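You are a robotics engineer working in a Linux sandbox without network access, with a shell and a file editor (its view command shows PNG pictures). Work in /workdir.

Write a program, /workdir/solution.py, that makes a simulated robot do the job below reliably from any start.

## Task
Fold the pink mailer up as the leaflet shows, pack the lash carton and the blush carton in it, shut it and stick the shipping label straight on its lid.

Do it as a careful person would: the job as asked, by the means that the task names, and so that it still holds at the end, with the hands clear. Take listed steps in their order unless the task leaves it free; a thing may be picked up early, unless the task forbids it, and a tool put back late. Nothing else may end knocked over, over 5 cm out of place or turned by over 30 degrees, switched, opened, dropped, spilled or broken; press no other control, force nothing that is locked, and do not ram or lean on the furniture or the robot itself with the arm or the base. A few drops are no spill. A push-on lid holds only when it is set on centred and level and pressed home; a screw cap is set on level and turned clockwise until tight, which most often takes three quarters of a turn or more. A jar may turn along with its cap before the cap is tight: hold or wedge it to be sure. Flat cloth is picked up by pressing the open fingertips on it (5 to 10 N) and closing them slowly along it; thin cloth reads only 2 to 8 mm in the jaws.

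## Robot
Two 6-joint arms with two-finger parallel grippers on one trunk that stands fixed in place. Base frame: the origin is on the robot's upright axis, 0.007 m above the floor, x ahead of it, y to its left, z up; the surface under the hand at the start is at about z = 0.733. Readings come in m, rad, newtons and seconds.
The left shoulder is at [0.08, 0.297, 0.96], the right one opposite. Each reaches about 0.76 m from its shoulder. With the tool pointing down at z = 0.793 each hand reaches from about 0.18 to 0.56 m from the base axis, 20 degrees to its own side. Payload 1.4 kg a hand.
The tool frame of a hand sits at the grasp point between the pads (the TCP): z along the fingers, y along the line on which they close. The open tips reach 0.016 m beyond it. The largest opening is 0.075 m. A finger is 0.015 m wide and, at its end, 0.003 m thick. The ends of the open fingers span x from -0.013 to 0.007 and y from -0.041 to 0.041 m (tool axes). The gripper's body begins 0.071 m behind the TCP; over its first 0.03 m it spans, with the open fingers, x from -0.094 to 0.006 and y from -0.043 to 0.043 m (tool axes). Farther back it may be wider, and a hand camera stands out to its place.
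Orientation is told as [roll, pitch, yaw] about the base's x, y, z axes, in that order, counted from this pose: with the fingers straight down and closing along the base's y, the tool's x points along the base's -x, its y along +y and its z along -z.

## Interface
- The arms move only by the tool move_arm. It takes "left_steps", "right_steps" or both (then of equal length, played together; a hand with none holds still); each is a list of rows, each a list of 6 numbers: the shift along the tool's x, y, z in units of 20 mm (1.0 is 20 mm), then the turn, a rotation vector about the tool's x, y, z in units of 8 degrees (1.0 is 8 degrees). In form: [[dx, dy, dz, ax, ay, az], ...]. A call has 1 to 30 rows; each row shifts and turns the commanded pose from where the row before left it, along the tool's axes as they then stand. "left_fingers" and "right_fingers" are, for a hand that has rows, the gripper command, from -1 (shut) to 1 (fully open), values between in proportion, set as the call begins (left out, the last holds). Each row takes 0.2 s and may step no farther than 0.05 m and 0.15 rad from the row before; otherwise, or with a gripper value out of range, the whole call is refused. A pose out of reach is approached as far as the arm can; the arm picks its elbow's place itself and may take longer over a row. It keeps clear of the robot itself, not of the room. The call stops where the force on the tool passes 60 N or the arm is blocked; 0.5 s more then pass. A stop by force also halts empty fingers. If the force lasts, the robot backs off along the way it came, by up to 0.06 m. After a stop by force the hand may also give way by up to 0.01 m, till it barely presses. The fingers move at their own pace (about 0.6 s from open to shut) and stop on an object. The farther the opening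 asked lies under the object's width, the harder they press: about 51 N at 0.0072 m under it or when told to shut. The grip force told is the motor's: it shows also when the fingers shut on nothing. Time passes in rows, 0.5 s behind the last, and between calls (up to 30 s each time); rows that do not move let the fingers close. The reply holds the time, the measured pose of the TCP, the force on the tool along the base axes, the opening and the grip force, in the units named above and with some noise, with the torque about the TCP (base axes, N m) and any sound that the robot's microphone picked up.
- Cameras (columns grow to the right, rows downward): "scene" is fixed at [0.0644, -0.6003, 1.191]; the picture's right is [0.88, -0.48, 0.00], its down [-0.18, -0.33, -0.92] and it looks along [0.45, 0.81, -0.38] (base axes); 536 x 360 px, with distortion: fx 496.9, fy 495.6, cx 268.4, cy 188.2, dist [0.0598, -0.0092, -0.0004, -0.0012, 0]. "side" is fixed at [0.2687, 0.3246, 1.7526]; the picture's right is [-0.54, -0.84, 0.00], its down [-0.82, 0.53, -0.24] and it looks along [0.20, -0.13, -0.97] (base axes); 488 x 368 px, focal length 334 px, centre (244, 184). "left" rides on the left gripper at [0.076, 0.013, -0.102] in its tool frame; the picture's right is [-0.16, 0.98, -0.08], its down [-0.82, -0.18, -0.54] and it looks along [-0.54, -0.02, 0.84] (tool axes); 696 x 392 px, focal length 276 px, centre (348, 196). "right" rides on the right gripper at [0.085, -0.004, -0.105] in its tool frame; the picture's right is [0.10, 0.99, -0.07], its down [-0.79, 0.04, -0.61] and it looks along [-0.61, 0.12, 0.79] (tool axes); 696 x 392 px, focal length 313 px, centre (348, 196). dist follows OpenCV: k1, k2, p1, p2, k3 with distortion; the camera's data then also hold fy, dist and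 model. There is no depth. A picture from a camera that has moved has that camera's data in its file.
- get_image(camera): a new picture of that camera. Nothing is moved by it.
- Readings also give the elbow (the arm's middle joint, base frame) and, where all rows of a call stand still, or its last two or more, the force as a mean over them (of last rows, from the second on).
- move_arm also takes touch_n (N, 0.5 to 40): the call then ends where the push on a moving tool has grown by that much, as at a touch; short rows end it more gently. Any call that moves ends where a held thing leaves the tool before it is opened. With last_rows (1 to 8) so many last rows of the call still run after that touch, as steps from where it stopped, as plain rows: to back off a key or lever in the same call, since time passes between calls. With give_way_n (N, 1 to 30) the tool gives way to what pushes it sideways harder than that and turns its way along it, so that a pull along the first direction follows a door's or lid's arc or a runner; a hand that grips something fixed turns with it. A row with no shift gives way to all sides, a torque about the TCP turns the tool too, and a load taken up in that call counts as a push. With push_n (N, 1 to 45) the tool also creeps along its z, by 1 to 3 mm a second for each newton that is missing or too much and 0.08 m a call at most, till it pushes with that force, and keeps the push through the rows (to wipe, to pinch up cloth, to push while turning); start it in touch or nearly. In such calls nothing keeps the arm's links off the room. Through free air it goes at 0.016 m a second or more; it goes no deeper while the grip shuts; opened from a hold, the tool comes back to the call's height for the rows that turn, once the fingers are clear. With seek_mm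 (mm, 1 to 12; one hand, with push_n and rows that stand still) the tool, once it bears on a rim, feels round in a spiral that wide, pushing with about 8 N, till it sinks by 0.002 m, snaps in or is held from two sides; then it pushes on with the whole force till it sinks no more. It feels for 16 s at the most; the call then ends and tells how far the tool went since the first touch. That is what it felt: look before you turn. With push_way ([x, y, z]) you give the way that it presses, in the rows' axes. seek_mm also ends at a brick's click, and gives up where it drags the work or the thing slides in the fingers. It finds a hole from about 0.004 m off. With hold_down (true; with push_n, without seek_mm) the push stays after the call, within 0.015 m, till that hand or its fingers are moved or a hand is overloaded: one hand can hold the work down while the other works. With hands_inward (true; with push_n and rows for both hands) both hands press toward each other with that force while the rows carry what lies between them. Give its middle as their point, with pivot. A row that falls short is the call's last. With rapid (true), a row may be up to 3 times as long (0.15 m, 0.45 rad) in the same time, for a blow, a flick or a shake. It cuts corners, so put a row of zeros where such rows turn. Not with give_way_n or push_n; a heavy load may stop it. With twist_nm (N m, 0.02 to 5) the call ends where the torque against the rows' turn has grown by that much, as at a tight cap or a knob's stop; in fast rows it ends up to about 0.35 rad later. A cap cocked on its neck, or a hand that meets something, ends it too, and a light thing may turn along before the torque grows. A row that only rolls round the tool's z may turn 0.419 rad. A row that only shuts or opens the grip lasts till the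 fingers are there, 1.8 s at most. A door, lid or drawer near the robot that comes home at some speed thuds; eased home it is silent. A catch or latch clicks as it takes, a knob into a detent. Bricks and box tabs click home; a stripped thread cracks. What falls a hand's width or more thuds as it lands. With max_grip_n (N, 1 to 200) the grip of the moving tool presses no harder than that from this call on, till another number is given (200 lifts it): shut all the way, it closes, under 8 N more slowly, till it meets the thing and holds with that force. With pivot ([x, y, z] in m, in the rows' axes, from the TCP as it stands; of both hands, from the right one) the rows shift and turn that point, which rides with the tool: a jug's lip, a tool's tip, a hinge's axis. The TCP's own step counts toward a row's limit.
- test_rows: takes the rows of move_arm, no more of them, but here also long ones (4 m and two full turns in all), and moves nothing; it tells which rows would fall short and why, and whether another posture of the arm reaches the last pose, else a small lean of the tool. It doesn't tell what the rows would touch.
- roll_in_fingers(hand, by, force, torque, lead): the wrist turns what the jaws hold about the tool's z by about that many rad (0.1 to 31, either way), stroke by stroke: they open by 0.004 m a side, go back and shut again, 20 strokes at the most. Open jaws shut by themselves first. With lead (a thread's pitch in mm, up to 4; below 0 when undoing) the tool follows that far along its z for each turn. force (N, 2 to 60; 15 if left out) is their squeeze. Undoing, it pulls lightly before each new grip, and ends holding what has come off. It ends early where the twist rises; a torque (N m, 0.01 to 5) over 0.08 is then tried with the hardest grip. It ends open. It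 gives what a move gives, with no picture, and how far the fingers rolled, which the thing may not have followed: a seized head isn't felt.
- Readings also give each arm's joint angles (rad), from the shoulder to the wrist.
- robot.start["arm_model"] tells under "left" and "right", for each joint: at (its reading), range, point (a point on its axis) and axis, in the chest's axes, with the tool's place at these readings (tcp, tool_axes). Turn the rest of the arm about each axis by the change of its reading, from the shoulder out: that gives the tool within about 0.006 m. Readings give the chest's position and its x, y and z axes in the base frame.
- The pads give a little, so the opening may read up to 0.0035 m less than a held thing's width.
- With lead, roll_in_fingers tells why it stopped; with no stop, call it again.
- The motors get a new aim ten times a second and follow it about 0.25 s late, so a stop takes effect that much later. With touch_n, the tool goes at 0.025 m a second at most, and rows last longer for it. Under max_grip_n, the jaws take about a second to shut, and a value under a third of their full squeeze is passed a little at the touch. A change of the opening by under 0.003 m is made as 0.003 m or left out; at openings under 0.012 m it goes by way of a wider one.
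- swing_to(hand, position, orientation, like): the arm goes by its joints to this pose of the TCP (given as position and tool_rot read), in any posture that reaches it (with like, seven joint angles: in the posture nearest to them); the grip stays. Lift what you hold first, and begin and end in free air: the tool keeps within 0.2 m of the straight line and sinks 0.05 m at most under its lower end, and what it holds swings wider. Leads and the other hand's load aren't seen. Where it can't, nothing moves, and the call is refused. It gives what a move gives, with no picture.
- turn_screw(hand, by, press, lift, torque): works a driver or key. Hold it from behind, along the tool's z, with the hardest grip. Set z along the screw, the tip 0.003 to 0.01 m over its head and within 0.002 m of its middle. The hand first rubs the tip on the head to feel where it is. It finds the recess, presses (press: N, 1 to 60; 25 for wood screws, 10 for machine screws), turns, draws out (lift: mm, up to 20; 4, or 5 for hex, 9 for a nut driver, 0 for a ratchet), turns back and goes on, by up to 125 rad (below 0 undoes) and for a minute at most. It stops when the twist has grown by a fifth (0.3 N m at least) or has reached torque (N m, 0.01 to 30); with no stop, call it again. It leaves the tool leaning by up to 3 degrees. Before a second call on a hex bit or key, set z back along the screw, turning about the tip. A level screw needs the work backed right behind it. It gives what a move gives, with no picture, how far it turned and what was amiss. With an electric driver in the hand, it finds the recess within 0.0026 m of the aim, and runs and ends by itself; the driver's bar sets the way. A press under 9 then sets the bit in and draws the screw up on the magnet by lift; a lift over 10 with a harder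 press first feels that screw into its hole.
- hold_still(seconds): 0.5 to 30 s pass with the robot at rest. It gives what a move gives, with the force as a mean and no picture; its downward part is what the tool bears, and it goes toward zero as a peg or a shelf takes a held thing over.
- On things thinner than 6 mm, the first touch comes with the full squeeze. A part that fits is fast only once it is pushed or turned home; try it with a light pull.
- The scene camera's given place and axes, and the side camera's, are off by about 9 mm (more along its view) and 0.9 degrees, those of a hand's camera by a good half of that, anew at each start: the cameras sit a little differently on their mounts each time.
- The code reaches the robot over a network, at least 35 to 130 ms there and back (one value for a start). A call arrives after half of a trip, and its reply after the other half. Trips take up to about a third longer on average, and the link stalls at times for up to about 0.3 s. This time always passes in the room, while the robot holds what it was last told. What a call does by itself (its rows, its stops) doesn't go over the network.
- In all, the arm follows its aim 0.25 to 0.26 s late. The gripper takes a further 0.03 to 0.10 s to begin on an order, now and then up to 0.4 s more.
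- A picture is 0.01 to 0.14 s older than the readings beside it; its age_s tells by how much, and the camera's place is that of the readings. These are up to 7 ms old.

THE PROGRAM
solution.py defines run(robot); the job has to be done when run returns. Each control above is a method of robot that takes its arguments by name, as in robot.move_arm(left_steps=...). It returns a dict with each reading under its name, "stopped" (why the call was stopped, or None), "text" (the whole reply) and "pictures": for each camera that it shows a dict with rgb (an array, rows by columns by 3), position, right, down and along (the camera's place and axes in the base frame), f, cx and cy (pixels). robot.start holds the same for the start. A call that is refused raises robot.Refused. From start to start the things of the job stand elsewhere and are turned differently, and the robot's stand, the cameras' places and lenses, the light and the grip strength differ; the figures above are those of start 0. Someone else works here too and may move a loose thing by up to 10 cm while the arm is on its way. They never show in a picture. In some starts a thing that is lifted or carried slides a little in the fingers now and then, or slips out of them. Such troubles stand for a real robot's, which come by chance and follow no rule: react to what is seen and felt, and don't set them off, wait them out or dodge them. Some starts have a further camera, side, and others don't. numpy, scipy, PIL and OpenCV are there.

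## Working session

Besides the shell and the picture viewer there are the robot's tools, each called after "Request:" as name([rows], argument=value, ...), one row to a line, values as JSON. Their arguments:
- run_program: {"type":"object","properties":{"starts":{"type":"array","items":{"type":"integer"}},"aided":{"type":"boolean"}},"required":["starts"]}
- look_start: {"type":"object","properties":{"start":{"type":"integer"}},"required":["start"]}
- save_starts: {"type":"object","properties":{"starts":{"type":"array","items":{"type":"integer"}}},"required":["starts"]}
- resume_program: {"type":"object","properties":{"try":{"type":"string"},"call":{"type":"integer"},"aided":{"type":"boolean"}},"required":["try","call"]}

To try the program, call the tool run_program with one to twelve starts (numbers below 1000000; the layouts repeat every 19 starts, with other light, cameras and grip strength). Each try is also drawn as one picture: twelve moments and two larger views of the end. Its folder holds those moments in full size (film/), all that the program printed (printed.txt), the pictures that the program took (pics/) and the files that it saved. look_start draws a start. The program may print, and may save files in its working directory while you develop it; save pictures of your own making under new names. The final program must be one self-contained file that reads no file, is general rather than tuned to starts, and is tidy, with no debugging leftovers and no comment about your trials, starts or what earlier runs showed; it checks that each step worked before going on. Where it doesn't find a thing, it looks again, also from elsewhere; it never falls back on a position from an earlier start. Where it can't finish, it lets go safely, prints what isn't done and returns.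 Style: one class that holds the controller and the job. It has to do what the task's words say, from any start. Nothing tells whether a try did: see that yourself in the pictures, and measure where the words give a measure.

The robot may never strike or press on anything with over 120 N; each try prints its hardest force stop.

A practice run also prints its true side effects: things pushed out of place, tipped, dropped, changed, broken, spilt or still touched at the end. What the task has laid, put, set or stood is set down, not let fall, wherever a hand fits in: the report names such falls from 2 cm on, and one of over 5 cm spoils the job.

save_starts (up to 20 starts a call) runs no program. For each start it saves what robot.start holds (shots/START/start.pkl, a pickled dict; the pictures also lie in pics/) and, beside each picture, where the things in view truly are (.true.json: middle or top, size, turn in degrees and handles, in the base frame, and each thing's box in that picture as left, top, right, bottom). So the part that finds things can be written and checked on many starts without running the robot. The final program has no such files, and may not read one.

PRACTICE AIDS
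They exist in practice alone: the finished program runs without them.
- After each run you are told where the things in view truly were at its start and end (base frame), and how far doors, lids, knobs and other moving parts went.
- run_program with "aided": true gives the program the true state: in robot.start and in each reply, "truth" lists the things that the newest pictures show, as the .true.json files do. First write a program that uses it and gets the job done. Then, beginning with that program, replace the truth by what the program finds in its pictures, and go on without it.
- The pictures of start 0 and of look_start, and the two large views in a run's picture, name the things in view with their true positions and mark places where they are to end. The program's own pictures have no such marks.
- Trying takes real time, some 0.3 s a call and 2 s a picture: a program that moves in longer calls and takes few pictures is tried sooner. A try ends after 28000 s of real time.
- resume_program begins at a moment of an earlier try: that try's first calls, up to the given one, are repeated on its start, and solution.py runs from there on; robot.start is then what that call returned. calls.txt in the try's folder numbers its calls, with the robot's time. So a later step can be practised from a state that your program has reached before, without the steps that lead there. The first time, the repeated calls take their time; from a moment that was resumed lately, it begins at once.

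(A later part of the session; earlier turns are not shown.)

```bash
cd /workdir && python3 - <<'E'
s=open('src/e_fold.py').read()
a=s.index('    def hold_lid'); b=s.index('    def bear_down')
s=s[:a]+s[b:]
s=s.replace('''**{hand: [self.near(hand, (-45, -95, 110), slant(25, 20), (-1, -0.3, 0)), point(75, gap=16)]})''','''**{hand: [self.near(hand, (-45, -105, z), slant(25, 20), (-1, -0.3, 0)) for z in (110, 44)]}); status(self, "by", hand)''')
s=s.replace('[point(90, 2, 0), point(110, 4, 0)','[point(75, 1), point(90, 2, 0), point(110, 4, 0)')
open('src/e_fold.py','w').write(s)
E
./m.sh poseR n=9 k=3 clear=1 x=350 y=100 yaw=-82 | cut -c1-200; cp solution.py st/sol.py; cat > t35.py <<'E'
from grid import *
grid('back',['front','back','right front ear','right back ear','right outer','right top'],dict(k=4,clear=1,x=350,y=100,yaw=-82),rx=[405,440],ry=[50,110,170,230],rd=[-10,-2,6])
E
time python3 t35.py
```

```text
[1 81.8] by r[ 45 -104 45] F[-1 1 1] w0.0  bw=79 fw=70 lbe=14 lfe=14 llw=3 l=6 | L.fin>tuck:5
[2 84.1] 10 r[ 43 -19 39] F[ 5 -11 9] w0.0 box[ 1 -0 -0] 0 bw=82 fw=138 lbe=14 llw=3 l=3 | L.fin>tuck:4 R.tip>front:11
[3 85.0] 18 r[ 43 -19 38] F[ 5 -14 18] w0.0 box[ 1 -0 -0] 0 bw=86 fw=140 lbe=14 llw=3 l=-3 | R.tip>front:20
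[4 85.9] 26 r[ 42 -18 36] F[ 5 -16 27] w0.0 box[ 1 -0 -0] 0 bw=90 fw=141 lbe=14 lfe=-3 llw=3 l=-6 rfe=-4 | R.tip>front:28
[5 91.9] held r[ 42 -21 34] F[ 1 -13 26] w0.0 box[ 1 1 -0] 0 bw=91 fw=141 lbe=14 lfe=-3 llw=3 l=-8 rfe=-4 | R.tip>front:28
[6 94.4] off r[ 46 -77 48] F[-4 4 0] w0.0 box[ 1 1 -0] 0 bw=80 fw=85 lbe=15 lfe=13 llw=3 l=5 | R.tip>front:28
[8 95.9] seen box[ 1 1 -0] 0 bw=80 fw=85 lbe=15 lfe=13 llw=3 l=5 | 
[9 99.6] at r[135 86 29] F[ 3 -7 2] w0.0  bw=80 fw=84 lbe=15 lfe=13 llw=3 l=6 | 
[10 103.9] 90 r[95 26 38] F[ 7 -1 1] w0.0 box[ 0 -1 -0] -1 bw=78 fw=84 lbe=15 lfe=14 llw=3 l=8 rbe=98 | R.tip>right_back_ear:2 R.fing>right_back_ear:2
[11 105.6] 140 r[70 41 34] F[ 5 -3 1] w0.0 box[ 0 -2 -0] -1 bw=78 fw=84 lbe=15 lfe=14 llw=3 l=8 rbe=151 | R.tip>right_back_ear:2
[12 108.7] off r[125 31 46] F[-3 1 0] w0.0 box[ 0 -2 -0] -1 bw=78 fw=83 lbe=15 lfe=14 llw=3 l=8 rbe=88 | R.tip>right_back_ear:2
[14 114.3] at r[147 -69 16] F[ 9 -2 4] w0.0 box[-0 -1 -0] -1 bw=78 fw=83 lbe=15 lfe=14 llw=3 l=8 rbe=87 rfe=6 | R.fing>right_front_ear:5
[15 116.8] 90 r[ 92 -28 17] F[ 5 -5 1] w0.0 box[-0 -1 -0] -1 bw=78 fw=92 lbe=15 lfe=14 llw=3 l=8 rbe=87 rfe=103 | R.fing>right_front_ear:6 L.fin>tuck:0 R.tip>right_front_ear:2
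[16 118.3] 140 r[ 70 -38 16] F[ 6 -1 2] w0.0 box[-0 -1 -0] -1 bw=77 fw=83 lbe=15 lfe=14 llw=3 l=10 rbe=87 rfe=148 | R.tip>right_front_ear:3 R.slider>right_wing:1
[17 119.8] off r[128 -28 28] F[-3 4 -0] w0.0 box[ 0 -1 -0] -1 bw=77 fw=82 lbe=15 lfe=14 llw=3 l=9 rbe=87 rfe=84 | R.tip>right_front_ear:2 R.slider>right_wing:2
[20 125.7] upright r[ 72 -94 87] F[ 1 1 -2] w0.0 box[ 0 -2 -0] -1 bw=78 fw=85 lbe=15 lfe=14 llw=3 l=7 rbe=87 rfe=84 | L.fin>tuck:0 R.tip>front:4
[21 125.7] seen box[ 0 -2 -0] -1 bw=78 fw=85 lbe=15 lfe=14 llw=3 l=7 rbe=87 rfe=84 | 
[22 127.4] hold l[-79 59 131] F[-2 4 11] w2.6 box[ 7 -12 -0] -2 bw=83 fw=85 lbe=15 lfe=14 llw=3 l=5 rbe=87 rfe=84 | 
[23 131.1] lifted l[-76 61 189] F[ 0 -0 -2] w2.6 box[ 8 -1 42] -2 tilt15 bw=73 fw=84 lbe=16 lfe=14 llw=3 l=3 rbe=87 rfe=83 | 
[24 132.0] at r[213 0 8] F[ 4 -1 2] w0.0 box[ 3 -0 41] -3 tilt15 bw=72 fw=84 lbe=16 lfe=14 llw=3 rbe=87 rfe=83 | R.fin>right_inner:1
[25 133.7] hold l[-82 61 132] F[-3 3 11] w2.6 box[ 3 -6 1] -2 bw=85 fw=84 lbe=16 lfe=14 llw=3 l=3 rbe=86 rfe=83 riw=5 row=8 rwt=5 | R.fin>right_inner:1 R.fing>right_inner:2
[26 133.7] seen box[ 3 -6 1] -2 bw=85 fw=84 lbe=16 lfe=14 llw=3 l=3 rbe=86 rfe=83 riw=5 row=8 rwt=5 | 
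[27 134.8] down r[197 -0 54] F[ 5 2 -3] w0.0 l[-87 64 131] F[-4 2 10] w2.6 box[ 0 -1 -0] -1 bw=85 fw=83 lbe=16 lfe=15 llw=3 l=4 rbe=86 rfe=83 riw=8 row=26 rwt=9 | L.fin>tuck:0 R.fing>right_inner:6
[28 136.3] up r[101 -6 111] F[ 6 -1 -0] w0.0 box[ 1 -2 -0] -0 bw=84 fw=83 lbe=16 lfe=15 llw=3 l=4 rbe=89 rfe=89 riw=4 row=88 rwt=4 | R.fing>right_inner:11 R.tip>right_inner:2
[29 137.4] open r[121 -7 102] F[-3 2 1] w63.9 box[ 1 -2 -0] -0 bw=84 fw=82 lbe=16 lfe=15 llw=3 l=4 rbe=90 rfe=90 riw=7 row=90 rwt=8 | R.tip>right_inner:4
[30 138.3] 55 r[98 -8 88] F[ 7 -0 3] w63.9 box[ 1 -2 -0] -0 bw=84 fw=82 lbe=16 lfe=15 llw=3 l=4 rbe=90 rfe=90 riw=12 row=91 rwt=38 | R.tip>right_inner:4
[31 139.4] 105 r[86 -8 61] F[ 3 -0 4] w58.1 box[ 1 -2 -0] -0 bw=84 fw=83 lbe=16 lfe=15 llw=3 l=4 rbe=89 rfe=89 riw=11 row=89 rwt=87 | R.tip>right_inner:4
[32 140.3] 48 r[80 -8 37] F[ 7 -1 4] w48.0 box[ 1 -3 -0] -0 bw=84 fw=83 lbe=16 lfe=15 llw=3 l=4 rbe=89 rfe=89 riw=38 row=89 rwt=92 | R.tip>right_inner:6 R.pad>right_inner:3
[33 141.0] 38 r[82 -8 26] F[-2 1 6] w38.2 box[ 1 -3 -0] -0 bw=84 fw=84 lbe=16 lfe=15 llw=3 l=4 rbe=89 rfe=91 riw=51 row=90 rwt=93 | R.pad>right_inner:4 R.pad>right_outer:7
[34 141.7] 29 r[86 -6 23] F[-2 -0 5] w29.4 box[ 1 -3 -0] -0 bw=84 fw=84 lbe=16 lfe=15 llw=3 l=4 rbe=90 rfe=91 riw=62 row=90 rwt=94 | R.pad>right_outer:5 R.pad>right_inner:3
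[35 142.8] soft r[94 -6 22] F[-1 -1 2] w13.4 box[ 1 -3 -0] -0 bw=84 fw=84 lbe=16 lfe=15 llw=3 l=4 rbe=89 rfe=89 riw=107 row=90 rwt=67 | R.pad>right_outer:16 R.pad>right_inner:14
[36 144.9] pressed r[95 -5 11] F[ 1 -1 0] w12.4 box[ 2 -3 -0] -0 bw=84 fw=84 lbe=16 lfe=15 llw=3 l=4 rbe=89 rfe=89 riw=109 row=90 rwt=67 | R.pad>right_outer:11 R.pad>right_inner:13 R.slider>right_top:
[37 144.9] seen box[ 2 -3 -0] -0 bw=84 fw=84 lbe=16 lfe=15 llw=3 l=4 rbe=89 rfe=89 riw=109 row=90 rwt=67 | 
took 7 s
405 50 -10 | 63 83 89 89 89 39 rG@upright box[ 0 -3 -0] -0
405 50 -2 | 67 82 16 85 0 35 box[ 3 -5 -0] -0
405 50 6 | 67 82 17 86 0 35 box[ 3 -7 -0] -0
405 110 -10 | 70 84 89 89 89 37 rG@upright box[ 1 -3 -0] -0
405 110 -2 | 67 82 16 85 0 36 box[ 3 -5 -0] -0
405 110 6 | 68 82 16 86 0 34 box[ 3 -5 -0] -0
405 170 -10 | 68 82 16 85 0 38 lB9 box[10 -9 -0] -0
405 170 -2 | 84 84 89 89 90 84 box[ 2 -3 -0] -0
405 170 6 | 84 84 89 89 90 67 box[ 2 -3 -0] 0
405 230 -10 | 74 85 8 87 0 38 lB14 box[15 -8 -0] 0
405 230 -2 | 84 84 89 89 90 75 lB9 box[ 7 -7 -0] 0
405 230 6 | 84 84 89 89 90 67 box[ 2 -2 -0] -0
440 50 -10 | 67 84 17 86 0 36 box[ 7 -6 -0] -0
440 50 -2 | 67 82 17 85 0 34 box[ 2 -4 -0] -0
440 50 6 | 67 82 18 85 0 34 box[ 3 -5 -0] -0
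440 110 -10 | 67 84 16 87 0 35 lB9 box[ 8 -6 -0] -0
440 110 -2 | 83 83 89 89 89 87 box[ 1 -3 -0] -0
440 110 6 | 67 82 18 85 0 34 box[ 2 -4 -0] -0
440 170 -10 | 69 86 14 87 0 36 lB12 box[12 -7 -0] -0
440 170 -2 | 84 85 89 89 90 68 box[ 3 -3 -0] -0
440 170 6 | 83 84 89 89 90 87 rB8 box[ 1 -2 -0] -0
440 230 -10 | 82 86 90 90 90 68 lB16 R.j5>tuck box[ 8 -6 0] 1
440 230 -2 | 83 85 90 90 90 85 lB12 R.j5>tuck box[ 5 -3 -0] 0
440 230 6 | 84 85 89 89 90 67 rB12 box[ 2 -2 -0] -0
real	1m35.427s
user	2m59.556s
sys	0m0.385s
```

```bash
cd /workdir && ./m.sh back n=9 k=3 nokeep=1 clear=1 x=350 y=100 yaw=-82 rx=440 ry=110 rd=6 | cut -c1-200
```

```text
[2 79.3] hold l[-79 68 130] F[-1 3 11] w2.6 box[ 6 -10 -0] -3 bw=80 fw=70 lbe=14 lfe=14 llw=3 l=5 BENT{'l': 4} | L.fin>tuck:4
[3 79.3] seen box[ 6 -10 -0] -3 bw=80 fw=70 lbe=14 lfe=14 llw=3 l=5 | 
[4 81.8] by r[ 45 -104 46] F[-0 1 1] w0.0  bw=79 fw=70 lbe=14 lfe=14 llw=3 l=6 | L.fin>tuck:4
[5 84.1] 10 r[ 41 -19 39] F[ 3 -11 10] w0.0  bw=82 fw=138 lbe=14 llw=3 | L.fin>tuck:4 R.tip>front:11
[6 85.0] 18 r[ 41 -19 38] F[ 3 -15 18] w0.0  bw=86 fw=140 lbe=14 llw=3 l=-3 | R.tip>front:20
[7 85.9] 26 r[ 41 -18 36] F[ 3 -17 27] w0.0  bw=90 fw=141 lbe=14 lfe=-3 llw=3 l=-6 rfe=-4 | R.tip>front:29
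[8 91.9] held r[ 41 -20 34] F[ 0 -13 27] w0.0 box[ 0 1 -0] 0 bw=91 fw=141 lbe=14 lfe=-3 llw=3 l=-8 rfe=-5 | R.tip>front:29
[9 94.4] off r[ 46 -77 49] F[-3 4 -0] w0.0 box[ 0 1 -0] 0 bw=80 fw=85 lbe=15 lfe=13 llw=3 l=5 | R.tip>front:29
[11 95.9] seen box[ 0 1 -0] 0 bw=80 fw=85 lbe=15 lfe=13 llw=3 l=5 | 
[12 99.6] at r[135 85 28] F[ 1 -7 1] w0.0  bw=80 fw=84 lbe=15 lfe=13 llw=3 l=5 BENT{'r': 6} | 
[13 103.9] 90 r[94 24 37] F[ 6 -2 1] w0.0 box[ 0 -2 -0] -1 bw=78 fw=84 lbe=15 lfe=14 llw=3 l=8 rbe=99 | R.tip>right_back_ear:3 R.fing>right_back_ear:2
[14 105.6] 140 r[69 39 33] F[ 4 -4 1] w0.0 box[ 0 -3 -0] -1 bw=77 fw=84 lbe=15 lfe=14 llw=3 l=8 rbe=150 | R.tip>right_back_ear:2 R.fing>right_back_ear:1
[15 108.7] off r[126 32 47] F[-1 -0 2] w0.0 box[ 0 -3 -0] -1 bw=77 fw=83 lbe=15 lfe=14 llw=3 l=8 rbe=87 | R.tip>right_back_ear:2
[17 114.3] at r[146 -71 17] F[ 7 -3 3] w0.0 box[-0 -2 -0] -1 bw=77 fw=83 lbe=15 lfe=14 llw=3 l=8 rbe=87 rfe=5 | R.fing>right_front_ear:4
[18 116.8] 90 r[105 -34 20] F[ 11 -11 8] w0.0 box[-9 20 0] -2 bw=86 fw=98 lbe=15 lfe=14 llw=3 l=3 rbe=87 rfe=42 | R.fing>right_front_ear:14 L.fin>tuck:0 R.tip>right_front_ear:5
[19 118.3] 140 r[ 96 -36 21] F[15 -6 9] w0.0 box[-15 26 1] -2 bw=87 fw=97 lbe=15 lfe=14 llw=3 l=4 rbe=86 rfe=44 | R.fing>right_front_ear:17
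[20 119.8] off r[127 -32 27] F[-2 4 -0] w0.0 box[-10 20 1] 1 bw=85 fw=87 lbe=15 lfe=14 llw=3 rbe=86 rfe=20 | R.fing>right_front_ear:15
[23 125.7] upright r[ 72 -94 87] F[ 0 2 -2] w0.0 box[-5 15 -0] 1 bw=86 fw=85 lbe=15 lfe=14 llw=3 rbe=86 rfe=19 | R.fing>right_front_ear:0 R.tip>front:1
[24 125.7] seen box[-5 15 -0] 1 bw=86 fw=85 lbe=15 lfe=14 llw=3 rbe=86 rfe=19 | 
took 5 s
```

```bash
cd /workdir && python3 - <<'E'
s=open('src/e_fold.py').read()
s=s.replace("(self.angles[wall], 32, 35, -150), (92, 32, 28, -135), (88, 32, 15, -125), (80, 32, 5, -120))","(self.angles[wall], 45, 50, -150), (86, 45, 35, -140), (84, 40, 18, -128), (80, 34, 5, -120))")
open('src/e_fold.py','w').write(s)
E
./m.sh back n=9 k=3 nokeep=1 clear=1 x=350 y=100 yaw=-82 rx=440 ry=110 rd=6 | cut -c1-200 | tail -7; cp solution.py st/sol.py; time python3 t35.py
```

```text
[17 114.5] at r[136 -73 17] F[ 3 -1 2] w0.0 box[ 1 -3 -0] -1 bw=77 fw=83 lbe=15 lfe=14 llw=3 l=8 rbe=87 | 
[18 117.0] 90 r[ 92 -29 18] F[ 3 -5 1] w0.0 box[ 1 -3 -0] -1 bw=77 fw=90 lbe=15 lfe=14 llw=3 l=8 rbe=87 rfe=103 | R.tip>right_front_ear:4
[19 118.7] 140 r[ 70 -38 16] F[ 5 -2 2] w0.0 box[ 0 -2 -0] -1 bw=76 fw=83 lbe=15 lfe=14 llw=3 l=9 rbe=87 rfe=147 | R.tip>right_front_ear:3
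[20 120.6] off r[128 -31 31] F[-1 4 -1] w0.0 box[ 0 -2 -0] -1 bw=76 fw=81 lbe=15 lfe=14 llw=3 l=9 rbe=86 rfe=84 | R.tip>right_front_ear:3
[23 126.5] upright r[ 72 -94 87] F[ 0 2 -2] w0.0 box[ 1 -2 -0] -1 bw=78 fw=85 lbe=15 lfe=14 llw=3 l=7 rbe=86 rfe=84 | R.tip>front:5
[24 126.5] seen box[ 1 -2 -0] -1 bw=78 fw=85 lbe=15 lfe=14 llw=3 l=7 rbe=86 rfe=84 | 
took 5 s
405 50 -10 | 83 83 89 89 89 85 rG@at rG@down rG@upright box[ 1 -4 0] -0
405 50 -2 | 83 83 89 89 89 84 box[ 1 -4 0] -0
405 50 6 | 84 84 89 89 90 67 box[ 2 -5 -0] -0
405 110 -10 | 84 84 89 89 90 67 rG@at rG@down rG@upright box[ 2 -4 -0] -0
405 110 -2 | 84 84 89 89 90 86 box[ 2 -3 -0] -0
405 110 6 | 83 84 89 89 90 87 box[ 2 -3 -0] 0
405 170 -10 | 84 84 89 89 90 76 lB9 box[ 6 -7 -0] 0
405 170 -2 | 84 84 89 89 90 67 box[ 1 -3 -0] -0
405 170 6 | 84 84 89 89 90 67 box[ 2 -3 -0] -0
405 230 -10 | 83 84 90 90 90 78 lB14 R.j5>tuck box[ 9 -8 -0] 0
405 230 -2 | 84 84 90 90 90 74 lB9 box[ 7 -7 -0] 0
405 230 6 | 84 84 89 89 89 71 box[ 2 -2 -0] -0
440 50 -10 | 84 84 89 89 90 67 box[ 1 -3 -0] -0
440 50 -2 | 83 83 89 89 89 86 box[ 1 -3 -0] -0
440 50 6 | 83 83 89 89 89 86 box[ 1 -4 -0] -0
440 110 -10 | 84 84 89 89 90 69 lB9 box[ 4 -5 -0] 0
440 110 -2 | 84 84 89 89 89 68 box[ 1 -2 -0] -0
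440 110 6 | 84 84 89 89 89 88 box[ 1 -3 -0] -0
440 170 -10 | 84 84 89 89 90 78 lB12 R.j5>tuck box[ 7 -5 -0] 0
440 170 -2 | 84 85 89 89 89 71 box[ 3 -3 -0] -0
440 170 6 | 84 84 89 89 89 67 rB8 box[ 1 -2 -0] -0
440 230 -10 | 83 86 90 90 90 75 lB16 R.j5>tuck box[ 8 -6 -0] 1
440 230 -2 | 84 85 89 89 89 71 lB12 R.j5>tuck box[ 5 -3 -0] 0
440 230 6 | 85 85 89 89 89 72 rB12 box[ 2 -2 -0] -0
real	1m35.898s
user	3m3.280s
sys	0m0.413s
```

```bash
cd /workdir; ./m.sh back n=9 k=4 clear=1 x=350 y=100 yaw=-82 | tail -1; cat > t35.py <<'E'
from grid import *
grid('rside',['front','back','left front ear','left back ear','left outer','left top','right top'],dict(k=5,clear=1,x=350,y=100,yaw=-82),lx=[410,445],ly=[-40,20,80,140],ld=[-6,3])
E
time python3 t35.py
```

```text
took 8 s
410 -40 -6 | 84 83 82 79 49 50 90 box[-0 -0 0] 0
410 -40 3 | 84 83 82 78 49 50 90 box[ 0 -0 0] 0
410 20 -6 | 84 83 82 79 50 50 90 box[-0 -0 0] 0
410 20 3 | 84 83 83 79 50 50 90 box[-0 -0 0] 0
410 80 -6 | 84 83 82 79 50 50 90 box[-0 -0 0] 0
410 80 3 | 84 83 83 79 50 50 90 box[-0 -0 0] 0
410 140 -6 | 84 84 82 80 50 50 90 lB12 box[ 0 -0 0] 0
410 140 3 | 84 83 83 79 50 49 90 box[ 0 -0 0] 0
445 -40 -6 | 84 83 81 78 49 50 90 lB10 box[ 0 -0 0] 0
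445 -40 3 | 84 83 81 78 49 50 90 box[ 0 -0 0] 0
445 20 -6 | 84 83 81 79 49 50 90 lB11 box[ 0 -0 0] 0
445 20 3 | 84 83 81 79 49 50 90 box[ 0 -0 0] 0
445 80 -6 | 84 83 81 79 49 50 90 lB13 box[ 0 -0 0] 0
445 80 3 | 84 83 82 79 50 50 90 box[-0 -0 0] 0
445 140 -6 | 84 84 80 79 50 50 90 lB18 box[ 0 -0 0] 0
445 140 3 | 84 83 81 79 50 50 90 lB8 box[ 0 -0 0] 0
real	1m13.066s
user	2m20.278s
sys	0m0.228s
```

```bash
cd /workdir && ./m.sh rside n=9 k=5 clear=1 x=350 y=100 yaw=-82 ly=80 | tail -21 | sed 's/rbe.*|/|/' | cut -c1-200
```

```text
[24 188.6] 55 l[-103 -10 87] F[-6 -0 4] w63.8 box[-0 -1 0] 0 bw=83 fw=83 lbe=90 lfe=90 liw=11 low=91 lwt=36 | L.tip>left_inner:5 R.pad>right_outer:27 R.slider>right_top:14 R.pad>right_inner:24
[25 189.7] 105 l[-89 -10 61] F[-1 1 6] w58.0 box[-0 -1 0] 0 bw=83 fw=83 lbe=90 lfe=90 liw=10 low=90 lwt=86 | L.tip>left_inner:4 R.pad>right_outer:26 R.slider>right_top:16 R.pad>right_inner:25
[26 190.6] 48 l[-79 -10 40] F[-4 -2 5] w48.0 box[-0 -1 0] 0 bw=83 fw=84 lbe=89 lfe=89 liw=36 low=88 lwt=92 | L.tip>left_inner:6 R.pad>right_outer:25 R.slider>right_top:17 R.pad>right_inner:26 L.p
[27 191.3] 38 l[-81 -9 27] F[ 0 -0 8] w38.2 box[ 0 -1 0] 0 bw=84 fw=84 lbe=90 lfe=90 liw=52 low=89 lwt=93 | L.tip>left_inner:1 L.pad>left_inner:4 R.pad>right_outer:25 R.slider>right_top:15 R.pad>
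[28 192.0] 29 l[-84 -3 22] F[ 0 -2 7] w29.3 box[1 0 0] -1 bw=84 fw=84 lbe=90 lfe=90 liw=63 low=90 lwt=93 | L.pad>left_outer:6 L.pad>left_inner:3 R.pad>right_outer:27 R.slider>right_top:16 R.pad>r
[29 193.1] soft l[-91 -1 22] F[ 1 -1 4] w14.8 box[1 1 0] -1 bw=84 fw=84 lbe=89 lfe=89 liw=103 low=89 lwt=70 | L.pad>left_outer:9 L.pad>left_inner:15 R.pad>right_outer:17 R.slider>right_top:16 R.p
[30 195.2] pressed l[-91 -0 14] F[-0 -1 2] w15.1 box[1 1 0] -1 bw=84 fw=84 lbe=89 lfe=89 liw=104 low=89 lwt=70 | L.pad>left_outer:8 L.pad>left_inner:8 R.pad>right_outer:9 R.slider>right_top:16 R.
[31 195.2] seen box[1 1 0] -1 bw=84 fw=84 lbe=89 lfe=89 liw=104 low=89 lwt=70 | 
[32 196.9] off l[-99 -22 101] F[-2 1 -2] w40.0 box[-1 -2 0] 1 bw=83 fw=84 lbe=79 lfe=83 liw=59 low=51 lwt=50 | L.pad>left_outer:7 L.pad>left_inner:7 R.pad>right_outer:7 R.slider>right_top:14 R.pa
[33 199.0] off r[ 93 -21 97] F[ 1 1 -2] w40.0 box[-1 -2 0] 1 bw=83 fw=84 lbe=79 lfe=83 liw=59 low=50 lwt=50 | R.pad>right_outer:7 R.slider>right_top:14 R.pad>right_inner:6
[35 200.7] seen box[-1 -2 0] 1 bw=83 fw=83 lbe=79 lfe=83 liw=58 low=50 lwt=50 | 
[37 205.1] 6 l[-89 -8 69] F[-1 -1 9] w0.0  bw=83 fw=83 lbe=82 lfe=84 liw=64 low=52 lwt=53 | L.tip>left_inner:8
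[38 206.2] 15 l[-83 -8 67] F[-1 -0 16] w0.0  bw=84 fw=84 lbe=94 lfe=96 liw=64 low=57 lwt=53 | L.tip>left_inner:14
[39 207.3] 25 l[-83 -8 67] F[ 1 1 25] w0.0  bw=85 fw=84 lbe=95 lfe=96 liw=66 low=57 lwt=51 | L.tip>left_inner:22
[40 210.6] off box[ 0 -1 0] 0 bw=85 fw=85 lbe=80 lfe=83 liw=59 low=51 lwt=51 | L.tip>left_inner:21
[42 215.0] 6 r[ 91 -10 67] F[-0 0 8] w0.0  bw=84 fw=84 lbe=80 lfe=83 liw=58 low=50 lwt=50 | R.tip>right_top:7
[43 216.1] 15 r[91 -9 67] F[ 0 -0 16] w0.0  bw=84 fw=84 lbe=80 lfe=83 liw=58 low=50 lwt=50 | R.tip>right_top:16
[44 217.2] 25 r[93 -9 67] F[-0 -0 26] w0.0 box[ 0 -0 3] 0 tilt2 bw=83 fw=84 lbe=79 lfe=83 liw=58 low=50 lwt=50 l=3 | R.tip>right_top:28
[45 220.5] off  bw=83 fw=84 lbe=79 lfe=82 liw=58 low=50 lwt=50 l=3 | R.tip>right_top:23
[46 220.5] seen  bw=83 fw=84 lbe=79 lfe=82 liw=58 low=50 lwt=50 l=3 | 
took 9 s
```

```bash
cd /workdir && for r in 071 072; do grep -E -B1 -A1 "click|soft|pressed" runs/${r}_start9/out.txt | cut -c1-210; done
```

```text
[101 174.3] 22 r[85 -6 13] F[-0 -0 -1] w20.6 box[-2 -0 1] -0 bw=88 fw=86 llw=4 rbe=89 rfe=89 riw=92 row=89 rwt=78
[102 175.6] soft r[90 -5 12] F[ 3 -3 -1] w9.2 box[-2 1 1] -0 bw=88 fw=86 llw=4 rbe=90 rfe=90 riw=110 row=90 rwt=70
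   ! 103 177.3 ['heard: click, click']
[103 177.3] p10 r[88 -5 13] F[-1 -3 12] w9.2 box[-2 -0 0] 1 bw=89 fw=88 rbe=90 rfe=90 riw=100 row=90 rwt=80
--
[137 234.9] 22 l[-89 -7 11] F[ 3 3 -3] w20.4 box[0 1 1] -1 fw=89 lbe=89 lfe=90 liw=93 low=89 lwt=77 rbe=90 rfe=90 riw=100 row=90 rwt=80
[138 236.3] soft l[-95 -6 13] F[-1 -3 -2] w8.8 box[0 2 2] -1 tilt1 fw=89 lbe=90 lfe=90 liw=108 low=90 lwt=72 rbe=90 rfe=90 riw=100 row=90 rwt=80
[139 237.5] p10 l[-93 -5 11] F[-0 -3 11] w8.7 box[-1 2 0] -1 fw=89 lbe=90 lfe=90 liw=107 low=90 lwt=73 rbe=90 rfe=90 riw=100 row=90 rwt=80
```

```bash
cd /workdir && python3 - <<'E'
s=open('rep.py').read()
s=s.replace("T[nm]['centre']=[1.2,i*.3,T[nm]['centre'][2]]","T[nm]['centre']=[*[(.38,.54),(.5,.54),(1.2,0)][i],T[nm]['centre'][2]]; i<2 and T[nm].update(yaw=0)")
open('rep.py','w').write(s)
E
cat > t35.py <<'E'
from grid import *
grid(None,['lid','tuck','left wing','right wing'],dict(tray=1,clear=2,n=13),x=[410,440],y=[20,80,140,200],yaw=[-96,-88])
E
time python3 t35.py
```

```text
410 20 -96 | -25 0 -0 0 ERR feeder_gap <ease < <pick_carton <pack_ca("'MailerJob' object has no attribute 'label'") box[ 32 -11 -2] 7
410 20 -88 | -26 0 0 -0 ERR feeder_gap <ease < <pick_carton <pack_ca("'MailerJob' object has no attribute 'label'") box[ 24 -12 -2] 4
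410 80 -96 | -25 0 -0 -0 ERR feeder_gap <ease < <pick_carton <pack_ca("'MailerJob' object has no attribute 'label'") box[ 30 -16 0] 5
410 80 -88 | -26 0 -0 -0 ERR feeder_gap <ease < <pick_carton <pack_ca("'MailerJob' object has no attribute 'label'") box[ 25 -12 0] 5
410 140 -96 | -25 0 -0 -0 ERR feeder_gap <ease < <pick_carton <pack_ca("'MailerJob' object has no attribute 'label'") box[ 27 -11 0] 8
410 140 -88 | -25 0 -0 -0 ERR feeder_gap <ease < <pick_carton <pack_ca("'MailerJob' object has no attribute 'label'") box[ 26 -12 0] 7
410 200 -96 | -24 0 0 -0 ERR feeder_gap <ease < <pick_carton <pack_ca("'MailerJob' object has no attribute 'label'") box[ 28 -11 0] 9
410 200 -88 | -25 0 -0 -0 ERR feeder_gap <ease < <pick_carton <pack_ca("'MailerJob' object has no attribute 'label'") box[ 27 -12 0] 7
440 20 -96 | -25 0 0 0 ERR feeder_gap <ease < <pick_carton <pack_ca("'MailerJob' object has no attribute 'label'") box[ 34 -17 -1] 4
440 20 -88 | -25 0 -0 -0 ERR feeder_gap <ease < <pick_carton <pack_ca("'MailerJob' object has no attribute 'label'") box[ 20 -12 -9] 3
440 80 -96 | -26 0 -0 -0 ERR feeder_gap <ease < <pick_carton <pack_ca("'MailerJob' object has no attribute 'label'") box[ 27 -13 0] 5
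440 80 -88 | -26 0 -0 -0 ERR feeder_gap <ease < <pick_carton <pack_ca("'MailerJob' object has no attribute 'label'") box[ 27 -15 0] 4
440 140 -96 | -23 0 -0 -0 ERR feeder_gap <ease < <pick_carton <pack_ca("'MailerJob' object has no attribute 'label'") box[ 33 -14 0] 7
440 140 -88 | -26 0 -0 -0 ERR feeder_gap <ease < <pick_carton <pack_ca("'MailerJob' object has no attribute 'label'") box[25 -8 0] 5
440 200 -96 | -24 0 0 -0 ERR feeder_gap <ease < <pick_carton <pack_ca("'MailerJob' object has no attribute 'label'") box[ 27 -13 0] 7
440 200 -88 | -25 0 -0 -0 ERR feeder_gap <ease < <pick_carton <pack_ca("'MailerJob' object has no attribute 'label'") box[ 25 -13 0] 9
real	0m17.801s
user	0m32.793s
sys	0m0.155s
```

```bash
cd /workdir && python3 - <<'E'
s=open('dev/e10.py').read()
s=s.replace("    if j.robot.opt.get('tray')","    if not hasattr(j,'label'): j.look('scene'); j.label=true_pose(j,'shipping label')\n    if j.robot.opt.get('tray')")
open('dev/e10.py','w').write(s)
E
./m.sh n=13 tray=1 clear=2 x=420 y=100 yaw=-90 k=2 nokeep=1 | tail -8 | sed -E 's/(bw|fw|[lr][bf]e|[lr][io]w|[lr]wt)=[0-9]+ //g' | cut -c1-200; grep -E "hold|back|off|seen" runs/081_start9/out.txt | head -5 | cut -c1-140
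```

```text
[12 19.0] 25 r[93 -9 66] F[-0 -0 26] w0.0 box[-0 1 3] -0 tilt2 | R.tip>right_top:25
[13 22.3] off box[-0 1 0] -0 | R.tip>right_top:24
[14 22.3] seen box[-0 1 0] -0 | 
[17 26.2] hold r[ 47 -55 41] F[ 1 0 13] w2.4 box[-0 2 0] -0 | R.pad>front:29
[19 30.8] back l[-43 128 116] F[-1 -6 3] w0.0 box[-0 2 -0] -0 l=-52 | L.tip>lid:5
[20 33.7] off l[-179 -51 120] F[ 4 -4 -1] w0.0 box[-1 2 0] -0 l=-27 | L.tip>lid:4
[23 36.7] seen box[ 40 -16 0] 9 l=-25 | 
took 2 s
[161 274.3] hold r[ 45 -57 39] F[ 1 1 16] w2.4 box[-0 -1 0] 0 bw=89 fw=90 low=90 lwt=87 rbe=90 riw=91 row=90 rwt=88
[168 284.6] off l[-178 -49 121] F[ 1 -4 -1] w0.0 box[-0 -1 0] -0 bw=89 fw=90 liw=93 low=90 lwt=87 rbe=90 riw=91 row=90 rwt=88
[171 287.8] seen box[ 2 -2 0] 1 fw=90 liw=93 low=90 lwt=87 l=-24 rbe=90 riw=91 row=90 rwt=88
[189 316.4] seen box[0 2 0] -0 fw=90 liw=93 low=90 lwt=87 rbe=90 riw=91 row=90 rwt=88
[206 338.1] seen box[-5 -1 0] -1 fw=90 liw=93 low=90 lwt=87 rbe=90 riw=91 row=90 rwt=88
```

```bash
cd /workdir && cp src/f_lid.py /tmp/keep.py; python3 - <<'E'
s=open('src/f_lid.py').read()
s=s.replace("        self.let_go(hand, (0, 0, 60), 30)","        self.move(fingers={hand:30},**{hand:[self.shifted(hand,(0,0,0))]*2}); status(self,'o',hand); snap(self,'f'); self.let_go(hand, (0, 0, 60), 30); status(self,'up',hand); snap(self,'f')")
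open('src/f_lid.py','w').write(s)
E
./m.sh n=13 tray=1 clear=2 x=420 y=100 yaw=-90 k=2 nokeep=1 | tail -5 | sed -E 's/(bw|fw|[lr][bf]e|[lr][io]w|[lr]wt)=[0-9]+ //g' | cut -c1-200; cp /tmp/keep.py src/f_lid.py
```

```text
[20 33.7] off l[-179 -51 120] F[ 4 -4 -1] w0.0 box[-1 2 0] -0 l=-27 | L.tip>lid:4
[21 35.0] o r[ 50 -57 36] F[ 0 -0 -1] w30.0 box[ 39 -15 0] 9 l=-25 | 
[22 36.3] up r[ 48 -56 97] F[ 0 -1 -1] w30.0 box[ 39 -15 0] 9 l=-25 | 
[24 37.6] seen box[ 39 -15 0] 9 l=-25 | 
took 2 s
```

```bash
cd /workdir && python3 - <<'E'
s=open('src/e_fold.py').read()
a=s.index('    def let_go'); b=s.index('    def grip')
s=s[:a]+'''    def let_go(self, hand, back, width=30):
        """Takes the load off a hand, opens it to width and draws it back."""
        if self.load[hand].any():
            self.move(**{hand: [self.shifted(hand, (0, 0, 0))]})
        self.move(fingers={hand: width}, **{hand: [self.shifted(hand, by) for by in ((0, 0, 0), (0, 0, 0), back)]})

'''+s[b:]
s=s.replace('self.let_go(hand, (-70, 0, 30))','self.move(**{hand: [self.shifted(hand, (-70, 0, 30))]})').replace('self.let_go(hand, (-40, -10, 60))','self.move(**{hand: [self.shifted(hand, (-40, -10, 60))]})')
open('src/e_fold.py','w').write(s)
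E
./b.sh 99; cp solution.py st/sol.py; time python3 t35.py
```

```text
410 20 -96 | -26 0 -0 0 ERR feeder_gap <ease < <pick_carton <pack_ca("'MailerJob' object has no attribute 'label'") box[-1 2 -2] -0
410 20 -88 | -26 0 0 -0 ERR feeder_gap <ease < <pick_carton <pack_ca("'MailerJob' object has no attribute 'label'") box[-1 2 -2] -0
410 80 -96 | -26 0 -0 -0 ERR feeder_gap <ease < <pick_carton <pack_ca("'MailerJob' object has no attribute 'label'") box[-1 2 0] -0
410 80 -88 | -26 0 -0 -0 ERR feeder_gap <ease < <pick_carton <pack_ca("'MailerJob' object has no attribute 'label'") box[-1 2 0] -0
410 140 -96 | -26 0 -0 -0 ERR feeder_gap <ease < <pick_carton <pack_ca("'MailerJob' object has no attribute 'label'") box[-1 2 0] -0
410 140 -88 | -26 0 -0 -0 ERR feeder_gap <ease < <pick_carton <pack_ca("'MailerJob' object has no attribute 'label'") box[-1 2 0] -0
410 200 -96 | -26 0 -0 -0 ERR feeder_gap <ease < <pick_carton <pack_ca("'MailerJob' object has no attribute 'label'") box[-0 2 0] -0
410 200 -88 | -26 0 -0 -0 ERR feeder_gap <ease < <pick_carton <pack_ca("'MailerJob' object has no attribute 'label'") box[-0 1 0] -0
440 20 -96 | -26 0 0 0 ERR feeder_gap <ease < <pick_carton <pack_ca("'MailerJob' object has no attribute 'label'") box[-1 2 -1] -0
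440 20 -88 | -25 0 -0 -0 ERR feeder_gap <ease < <pick_carton <pack_ca("'MailerJob' object has no attribute 'label'") box[-0 2 -9] -0
440 80 -96 | -26 0 -0 -0 ERR feeder_gap <ease < <pick_carton <pack_ca("'MailerJob' object has no attribute 'label'") box[-0 2 0] -0
440 80 -88 | -26 0 -0 -0 ERR feeder_gap <ease < <pick_carton <pack_ca("'MailerJob' object has no attribute 'label'") box[-1 2 0] -0
440 140 -96 | -26 0 -0 -0 ERR feeder_gap <ease < <pick_carton <pack_ca("'MailerJob' object has no attribute 'label'") box[-0 2 0] -0
440 140 -88 | -26 0 -0 -0 ERR feeder_gap <ease < <pick_carton <pack_ca("'MailerJob' object has no attribute 'label'") box[-1 1 0] -0
440 200 -96 | -26 0 -0 -0 ERR feeder_gap <ease < <pick_carton <pack_ca("'MailerJob' object has no attribute 'label'") box[-0 1 0] -0
440 200 -88 | -26 0 -0 -0 ERR feeder_gap <ease < <pick_carton <pack_ca("'MailerJob' object has no attribute 'label'") box[-0 1 0] -0
real	0m17.975s
user	0m33.799s
sys	0m0.128s
```

```bash
cd /workdir && python3 - <<'E'
s=open('dev/chain.py').read()
s=s.replace("    if j.robot.opt.get('tray')","    if not hasattr(j,'label'): j.look('scene'); j.label=true_pose(j,'shipping label')\n    if j.robot.opt.get('tray')")
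open('dev/chain.py','w').write(s)
E
sed -i 's/y=\[20,80/y=[45,90/' t35.py; ./b.sh 99; cp solution.py st/sol.py; time python3 t35.py | cut -c1-200
```

```text
410 45 -96 | -25 -0 -0 -0 ERR command <move <raise_lid < ("the left hand can't reach [554. 210. 856.]") box[ 0 0 -2] -0
410 45 -88 | 92 88 93 95 rB8 box[-1 -3 0] 1
410 90 -96 | -25 -0 -0 -0 ERR command <move <raise_lid < ("the left hand can't reach [556. 250. 855.]") box[0 0 0] -0
410 90 -88 | 91 88 94 95 rB11 box[-1 -4 0] 2
410 140 -96 | -25 -0 -0 -0 ERR command <move <raise_lid < ("the left hand can't reach [556. 300. 855.]") box[0 0 0] 0
410 140 -88 | -25 -0 -0 -0 lB9 ERR command <move <raise_lid < ("the left hand can't reach [532. 319. 855.]") box[0 0 0] 0
410 200 -96 | -25 -0 -0 -0 lB10 ERR command <move <raise_lid < ("the left hand can't reach [565. 358. 854.]") box[ 0 -0 0] 0
410 200 -88 | -24 -0 -0 -0 ERR command <move <raise_lid < ("the left hand can't reach [532. 379. 855.]") box[0 0 0] 0
440 45 -96 | -25 -0 -0 -0 lB16 ERR command <move <raise_lid < ("the left hand can't reach [593. 212. 857.]") box[ 0 0 -3] 0
440 45 -88 | -25 -0 -0 -0 lB8 ERR command <move <raise_lid < ("the left hand can't reach [571. 223. 854.]") box[0 0 0] 0
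440 90 -96 | -25 -0 -0 -0 lB10 ERR command <move <raise_lid < ("the left hand can't reach [586. 250. 855.]") box[0 0 0] 0
440 90 -88 | -25 -0 -0 -0 ERR command <move <raise_lid < ("the left hand can't reach [571. 268. 854.]") box[0 0 0] -0
440 140 -96 | -25 -0 -0 -0 lB11 ERR command <move <raise_lid < ("the left hand can't reach [586. 300. 855.]") box[0 0 0] 0
440 140 -88 | -25 -0 -0 -0 ERR command <move <raise_lid < ("the left hand can't reach [561. 319. 855.]") box[0 0 0] -0
440 200 -96 | -25 -0 -0 -0 lB15 ERR command <move <raise_lid < ("the left hand can't reach [585. 360. 855.]") box[ 0 -0 0] 0
440 200 -88 | -25 -0 -0 -0 ERR command <move <raise_lid < ("the left hand can't reach [561. 379. 855.]") box[0 0 0] 0
real	0m49.547s
user	1m35.251s
sys	0m0.250s
```

```bash
cd /workdir && cat opt.py | head -30; cat > t36.py <<'E'
from opt import *
for h in SIDE:
  for X in (400,430):
    for Y in (40,110,180):
        j=J(BX(X,Y,0)); o=[]
        for a in ((-25,0,0,25,85),(-25,0,0,20,-12)):
            q,room=arm_joints(h,j.behind_wing(h,*a,y=190)[0]@pose(-TIP)); o+=[(q/DEG).round(),round(room,2)]
        print(h,X,Y,*o)
E
python3 t36.py
```

```text
"""clearance-based design of hand orientations (dev only)"""
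import os; os.environ['SOL']='/workdir/lib.py'
from lib import *
import rep
from scipy.spatial import cKDTree,ConvexHull
def cloud(V,step=9):
    P=[]
    for t in ConvexHull(V).simplices:
        a,b,c=V[t]; n=int(max(np.linalg.norm(b-a),np.linalg.norm(c-a),np.linalg.norm(c-b))/step)+1
        P+=[a+(b-a)*i/n+(c-a)*k/n for i in range(n+1) for k in range(n+1-i)]
    P=np.r_[V,P]; return P[np.unique((P/step*1.2).round(),axis=0,return_index=True)[1]]
PARTS=[(f,n,cloud(V,9 if f==6 else 16)) for f in (6,3,2) for n,V in rep.ARM[f]]
FING={s:np.concatenate([cloud(V,7) for V in rep.finger(s)[:5]]) for s in(-1,1)}
NAMES=np.array(sum([[n]*len(P) for f,n,P in PARTS],[])+['finger']*(len(FING[1])+len(FING[-1])))
TIPS=np.r_[np.zeros(sum(len(p[2]) for p in PARTS),bool),FING[-1][:,2]>-4,FING[1][:,2]>-4]
def points(h,tool,w=0):
    q,m=arm_joints(h,tool); F=arm_frames(h,q)
    return np.concatenate([carry(F[f],P) for f,n,P in PARTS]+[carry(F[6],FING[s]+[0,s*w/2,0]) for s in(-1,1)]),F,m
def J(B):
    j=MailerJob.__new__(MailerJob); j.box=B; j.table=B[2,3]; return j
def BX(x,y,d): return level_pose(x,y,740,(d-90)*DEG)
def pgap(P,frame,half):
    b=np.abs(carry(invert(frame),P))-half; d=np.linalg.norm(np.maximum(b,0),axis=1)+np.minimum(b.max(1),0); i=d.argmin(); return d[i],i
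RECT={n:(np.min(c[3],0),np.max(c[3],0)) for n,c in PANELS.items()}
def margins(B,spots,angles,touch=None,widths=None,blocks=()):
    """dict name -> margin (mm-ish).  touch: hand -> panels that the whole finger may touch"""
    M={}; P={}; G={}; fr=folded(angles)
    for h,(tip,push) in spots.items():
        push=push[0]; w=(widths or {}).get(h,0); P[h],F,m=points(h,tip@pose(-TIP),w); H=h[0]; M[H+' reach']=m/DEG*2
        q=arm_joints(h,F[6])[0]; Jm=joint_torques(F,tip[:3,3],np.eye(3)); g=q+Jm@push*(1+GIVE)/STIFFNESS
left 400 40 [  8.  61. -35. -19. -42.  79.] 0.29 [ -4.  54. -23. -34. -42.  95.] 0.4
left 400 110 [ 16.  70. -53.  -3. -40.  69.] 0.03 [  5.  57. -29. -24. -42.  84.] 0.39
left 400 180 [ 23.  82. -76.  14. -38.  60.] -0.27 [ 13.  64. -41. -11. -41.  73.] 0.16
left 430 40 [  7.  74. -61.  -6. -42.  80.] 0.04 [ -3.  64. -41. -26. -42.  95.] 0.24
left 430 110 [ 15.  82. -76.   7. -40.  70.] -0.17 [  4.  68. -49. -15. -42.  84.] 0.15
left 430 180 [ 22.  83. -76.  12. -38.  62.] -0.46 [ 12.  81. -76.   6. -41.  74.] -0.13
right 400 40 [  2.  56. -26. -31.  42. -92.] 0.45 [  13.   55.  -24.  -42.   41. -107.] 0.19
right 400 110 [  10.   56.  -25.  -39.   41. -103.] 0.26 [  21.   58.  -30.  -46.   39. -117.] 0.02
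right 400 180 [  18.   58.  -29.  -44.   40. -113.] 0.09 [  28.   66.  -45.  -44.   36. -125.] -0.12
right 430 40 [  1.  66. -45. -22.  42. -92.] 0.19 [  12.   64.  -42.  -33.   41. -106.] 0.2
right 430 110 [   9.   65.  -43.  -30.   41. -102.] 0.21 [  19.   69.  -51.  -35.   39. -115.] 0.04
right 430 180 [  17.   69.  -50.  -33.   40. -112.] 0.11 [  26.   82.  -76.  -27.   37. -123.] -0.1
```

```bash
cd /workdir
python3 - <<'E'
s=open('src/f_lid.py').read()
s=s.replace("width=66, y=168):","width=66, y=168, pitch=0.0):").replace("slant(42, 0), (1, 0, 0), force","slant(42, 0) + [0, pitch, 0], (1, 0, 0), force")
s=s.replace("push, gap, radius, y=190)","push, gap, radius, y=190, pitch=0.15)").replace("point(lid, 0, 25, 85), point(lid, 0, 20)","point(lid, 0, 22, 70), point(lid, 0, 22)").replace("point(0, 0, 25, 85)","point(0, 0, 22, 80)")
open('src/f_lid.py','w').write(s)
s=open('src/e_fold.py').read()
s=s.replace("under = lambda x, z: self.near(hand, (x, 0, z), slant(50, 0) + [0, 0.4, 0])","under = lambda x, z, lean: self.near(hand, (x, 0, z), slant(lean, 0) + [0, 0.4, 0])")
s=s.replace("under(-250, 90), under(-255, 9)","under(-250, 90, 25), under(-252, 9, 25)").replace("[under(-208, 9)]","[under(-208, 9, 50)]")
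open('src/e_fold.py','w').write(s)
s=open('src/a_head.py').read()
s=s.replace("\n# The mailer's die cut.","ROUNDS = ((270, 400, 195, 0, 8, 20), (370, 480, 190, 0, -20, 50), (400, 380, 200, 0, -25, 0))\n\n# The mailer's die cut.")
open('src/a_head.py','w').write(s)
E
cat > dev/e22.py <<'E'
def experiment(j,tag):
    j.calibrate(); j.gauge=j.box@invert(true_box(j.robot.T)); dprint(j.sights,j.fit.cost,j.gauge[:3,3]); keep(j,'cal')
    for i,place in enumerate(ROUNDS):
        j.move(speed=220,**{h:[j.hover(h,*place)] for h in SIDE}); status(j,'round')
        for c in [*SIDE]+[*j.fixed_eye]*(i==1): j.look(c)
    j.label=F=true_pose(j,'shipping label')
    for n,lean in(('lash',15),('blush',35)):
        frame,size=true_pose(j,n+' carton'),np.array(j.robot.T[n+' carton']['size'])*1e3; frame[2,3]=j.table
        options=[(frame@level_pose(0,0,0,yaw*DEG),(lean,8-.55*(size[0]-size[1]))) for yaw in range(0,360,180 if n=='lash' else 90) for lean in range(0,49,6)]
        sc=lambda o:j.ease('left',j.on_carton(*o),j.on_carton(*o,50))-abs(o[1][0]-18)/2
        o=max(options,key=sc); dprint(n,o[1],sc(o))
        x,y=F[:2,3]-[60,-300]; az=np.arctan2(y,x)/DEG
        try: j.move(speed=200,left=[j.on_carton(*o,60)],right=[spot(BASE,F[:3,3]+[0,0,75],aimed(slant(lean-(np.hypot(x,y)<350)*25,az),slant(90,az+180)))])
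        except RuntimeError as e: dprint(e)
        j.look('left'); j.look('right')
    keep(j,'seen')
E
./build.sh dev/e10.py dev/e22.py; python3 -c "
print([ (n,n%19) for n in range(95,114)])"
```

```text
[(95, 0), (96, 1), (97, 2), (98, 3), (99, 4), (100, 5), (101, 6), (102, 7), (103, 8), (104, 9), (105, 10), (106, 11), (107, 12), (108, 13), (109, 14), (110, 15), (111, 16), (112, 17), (113, 18)]
```

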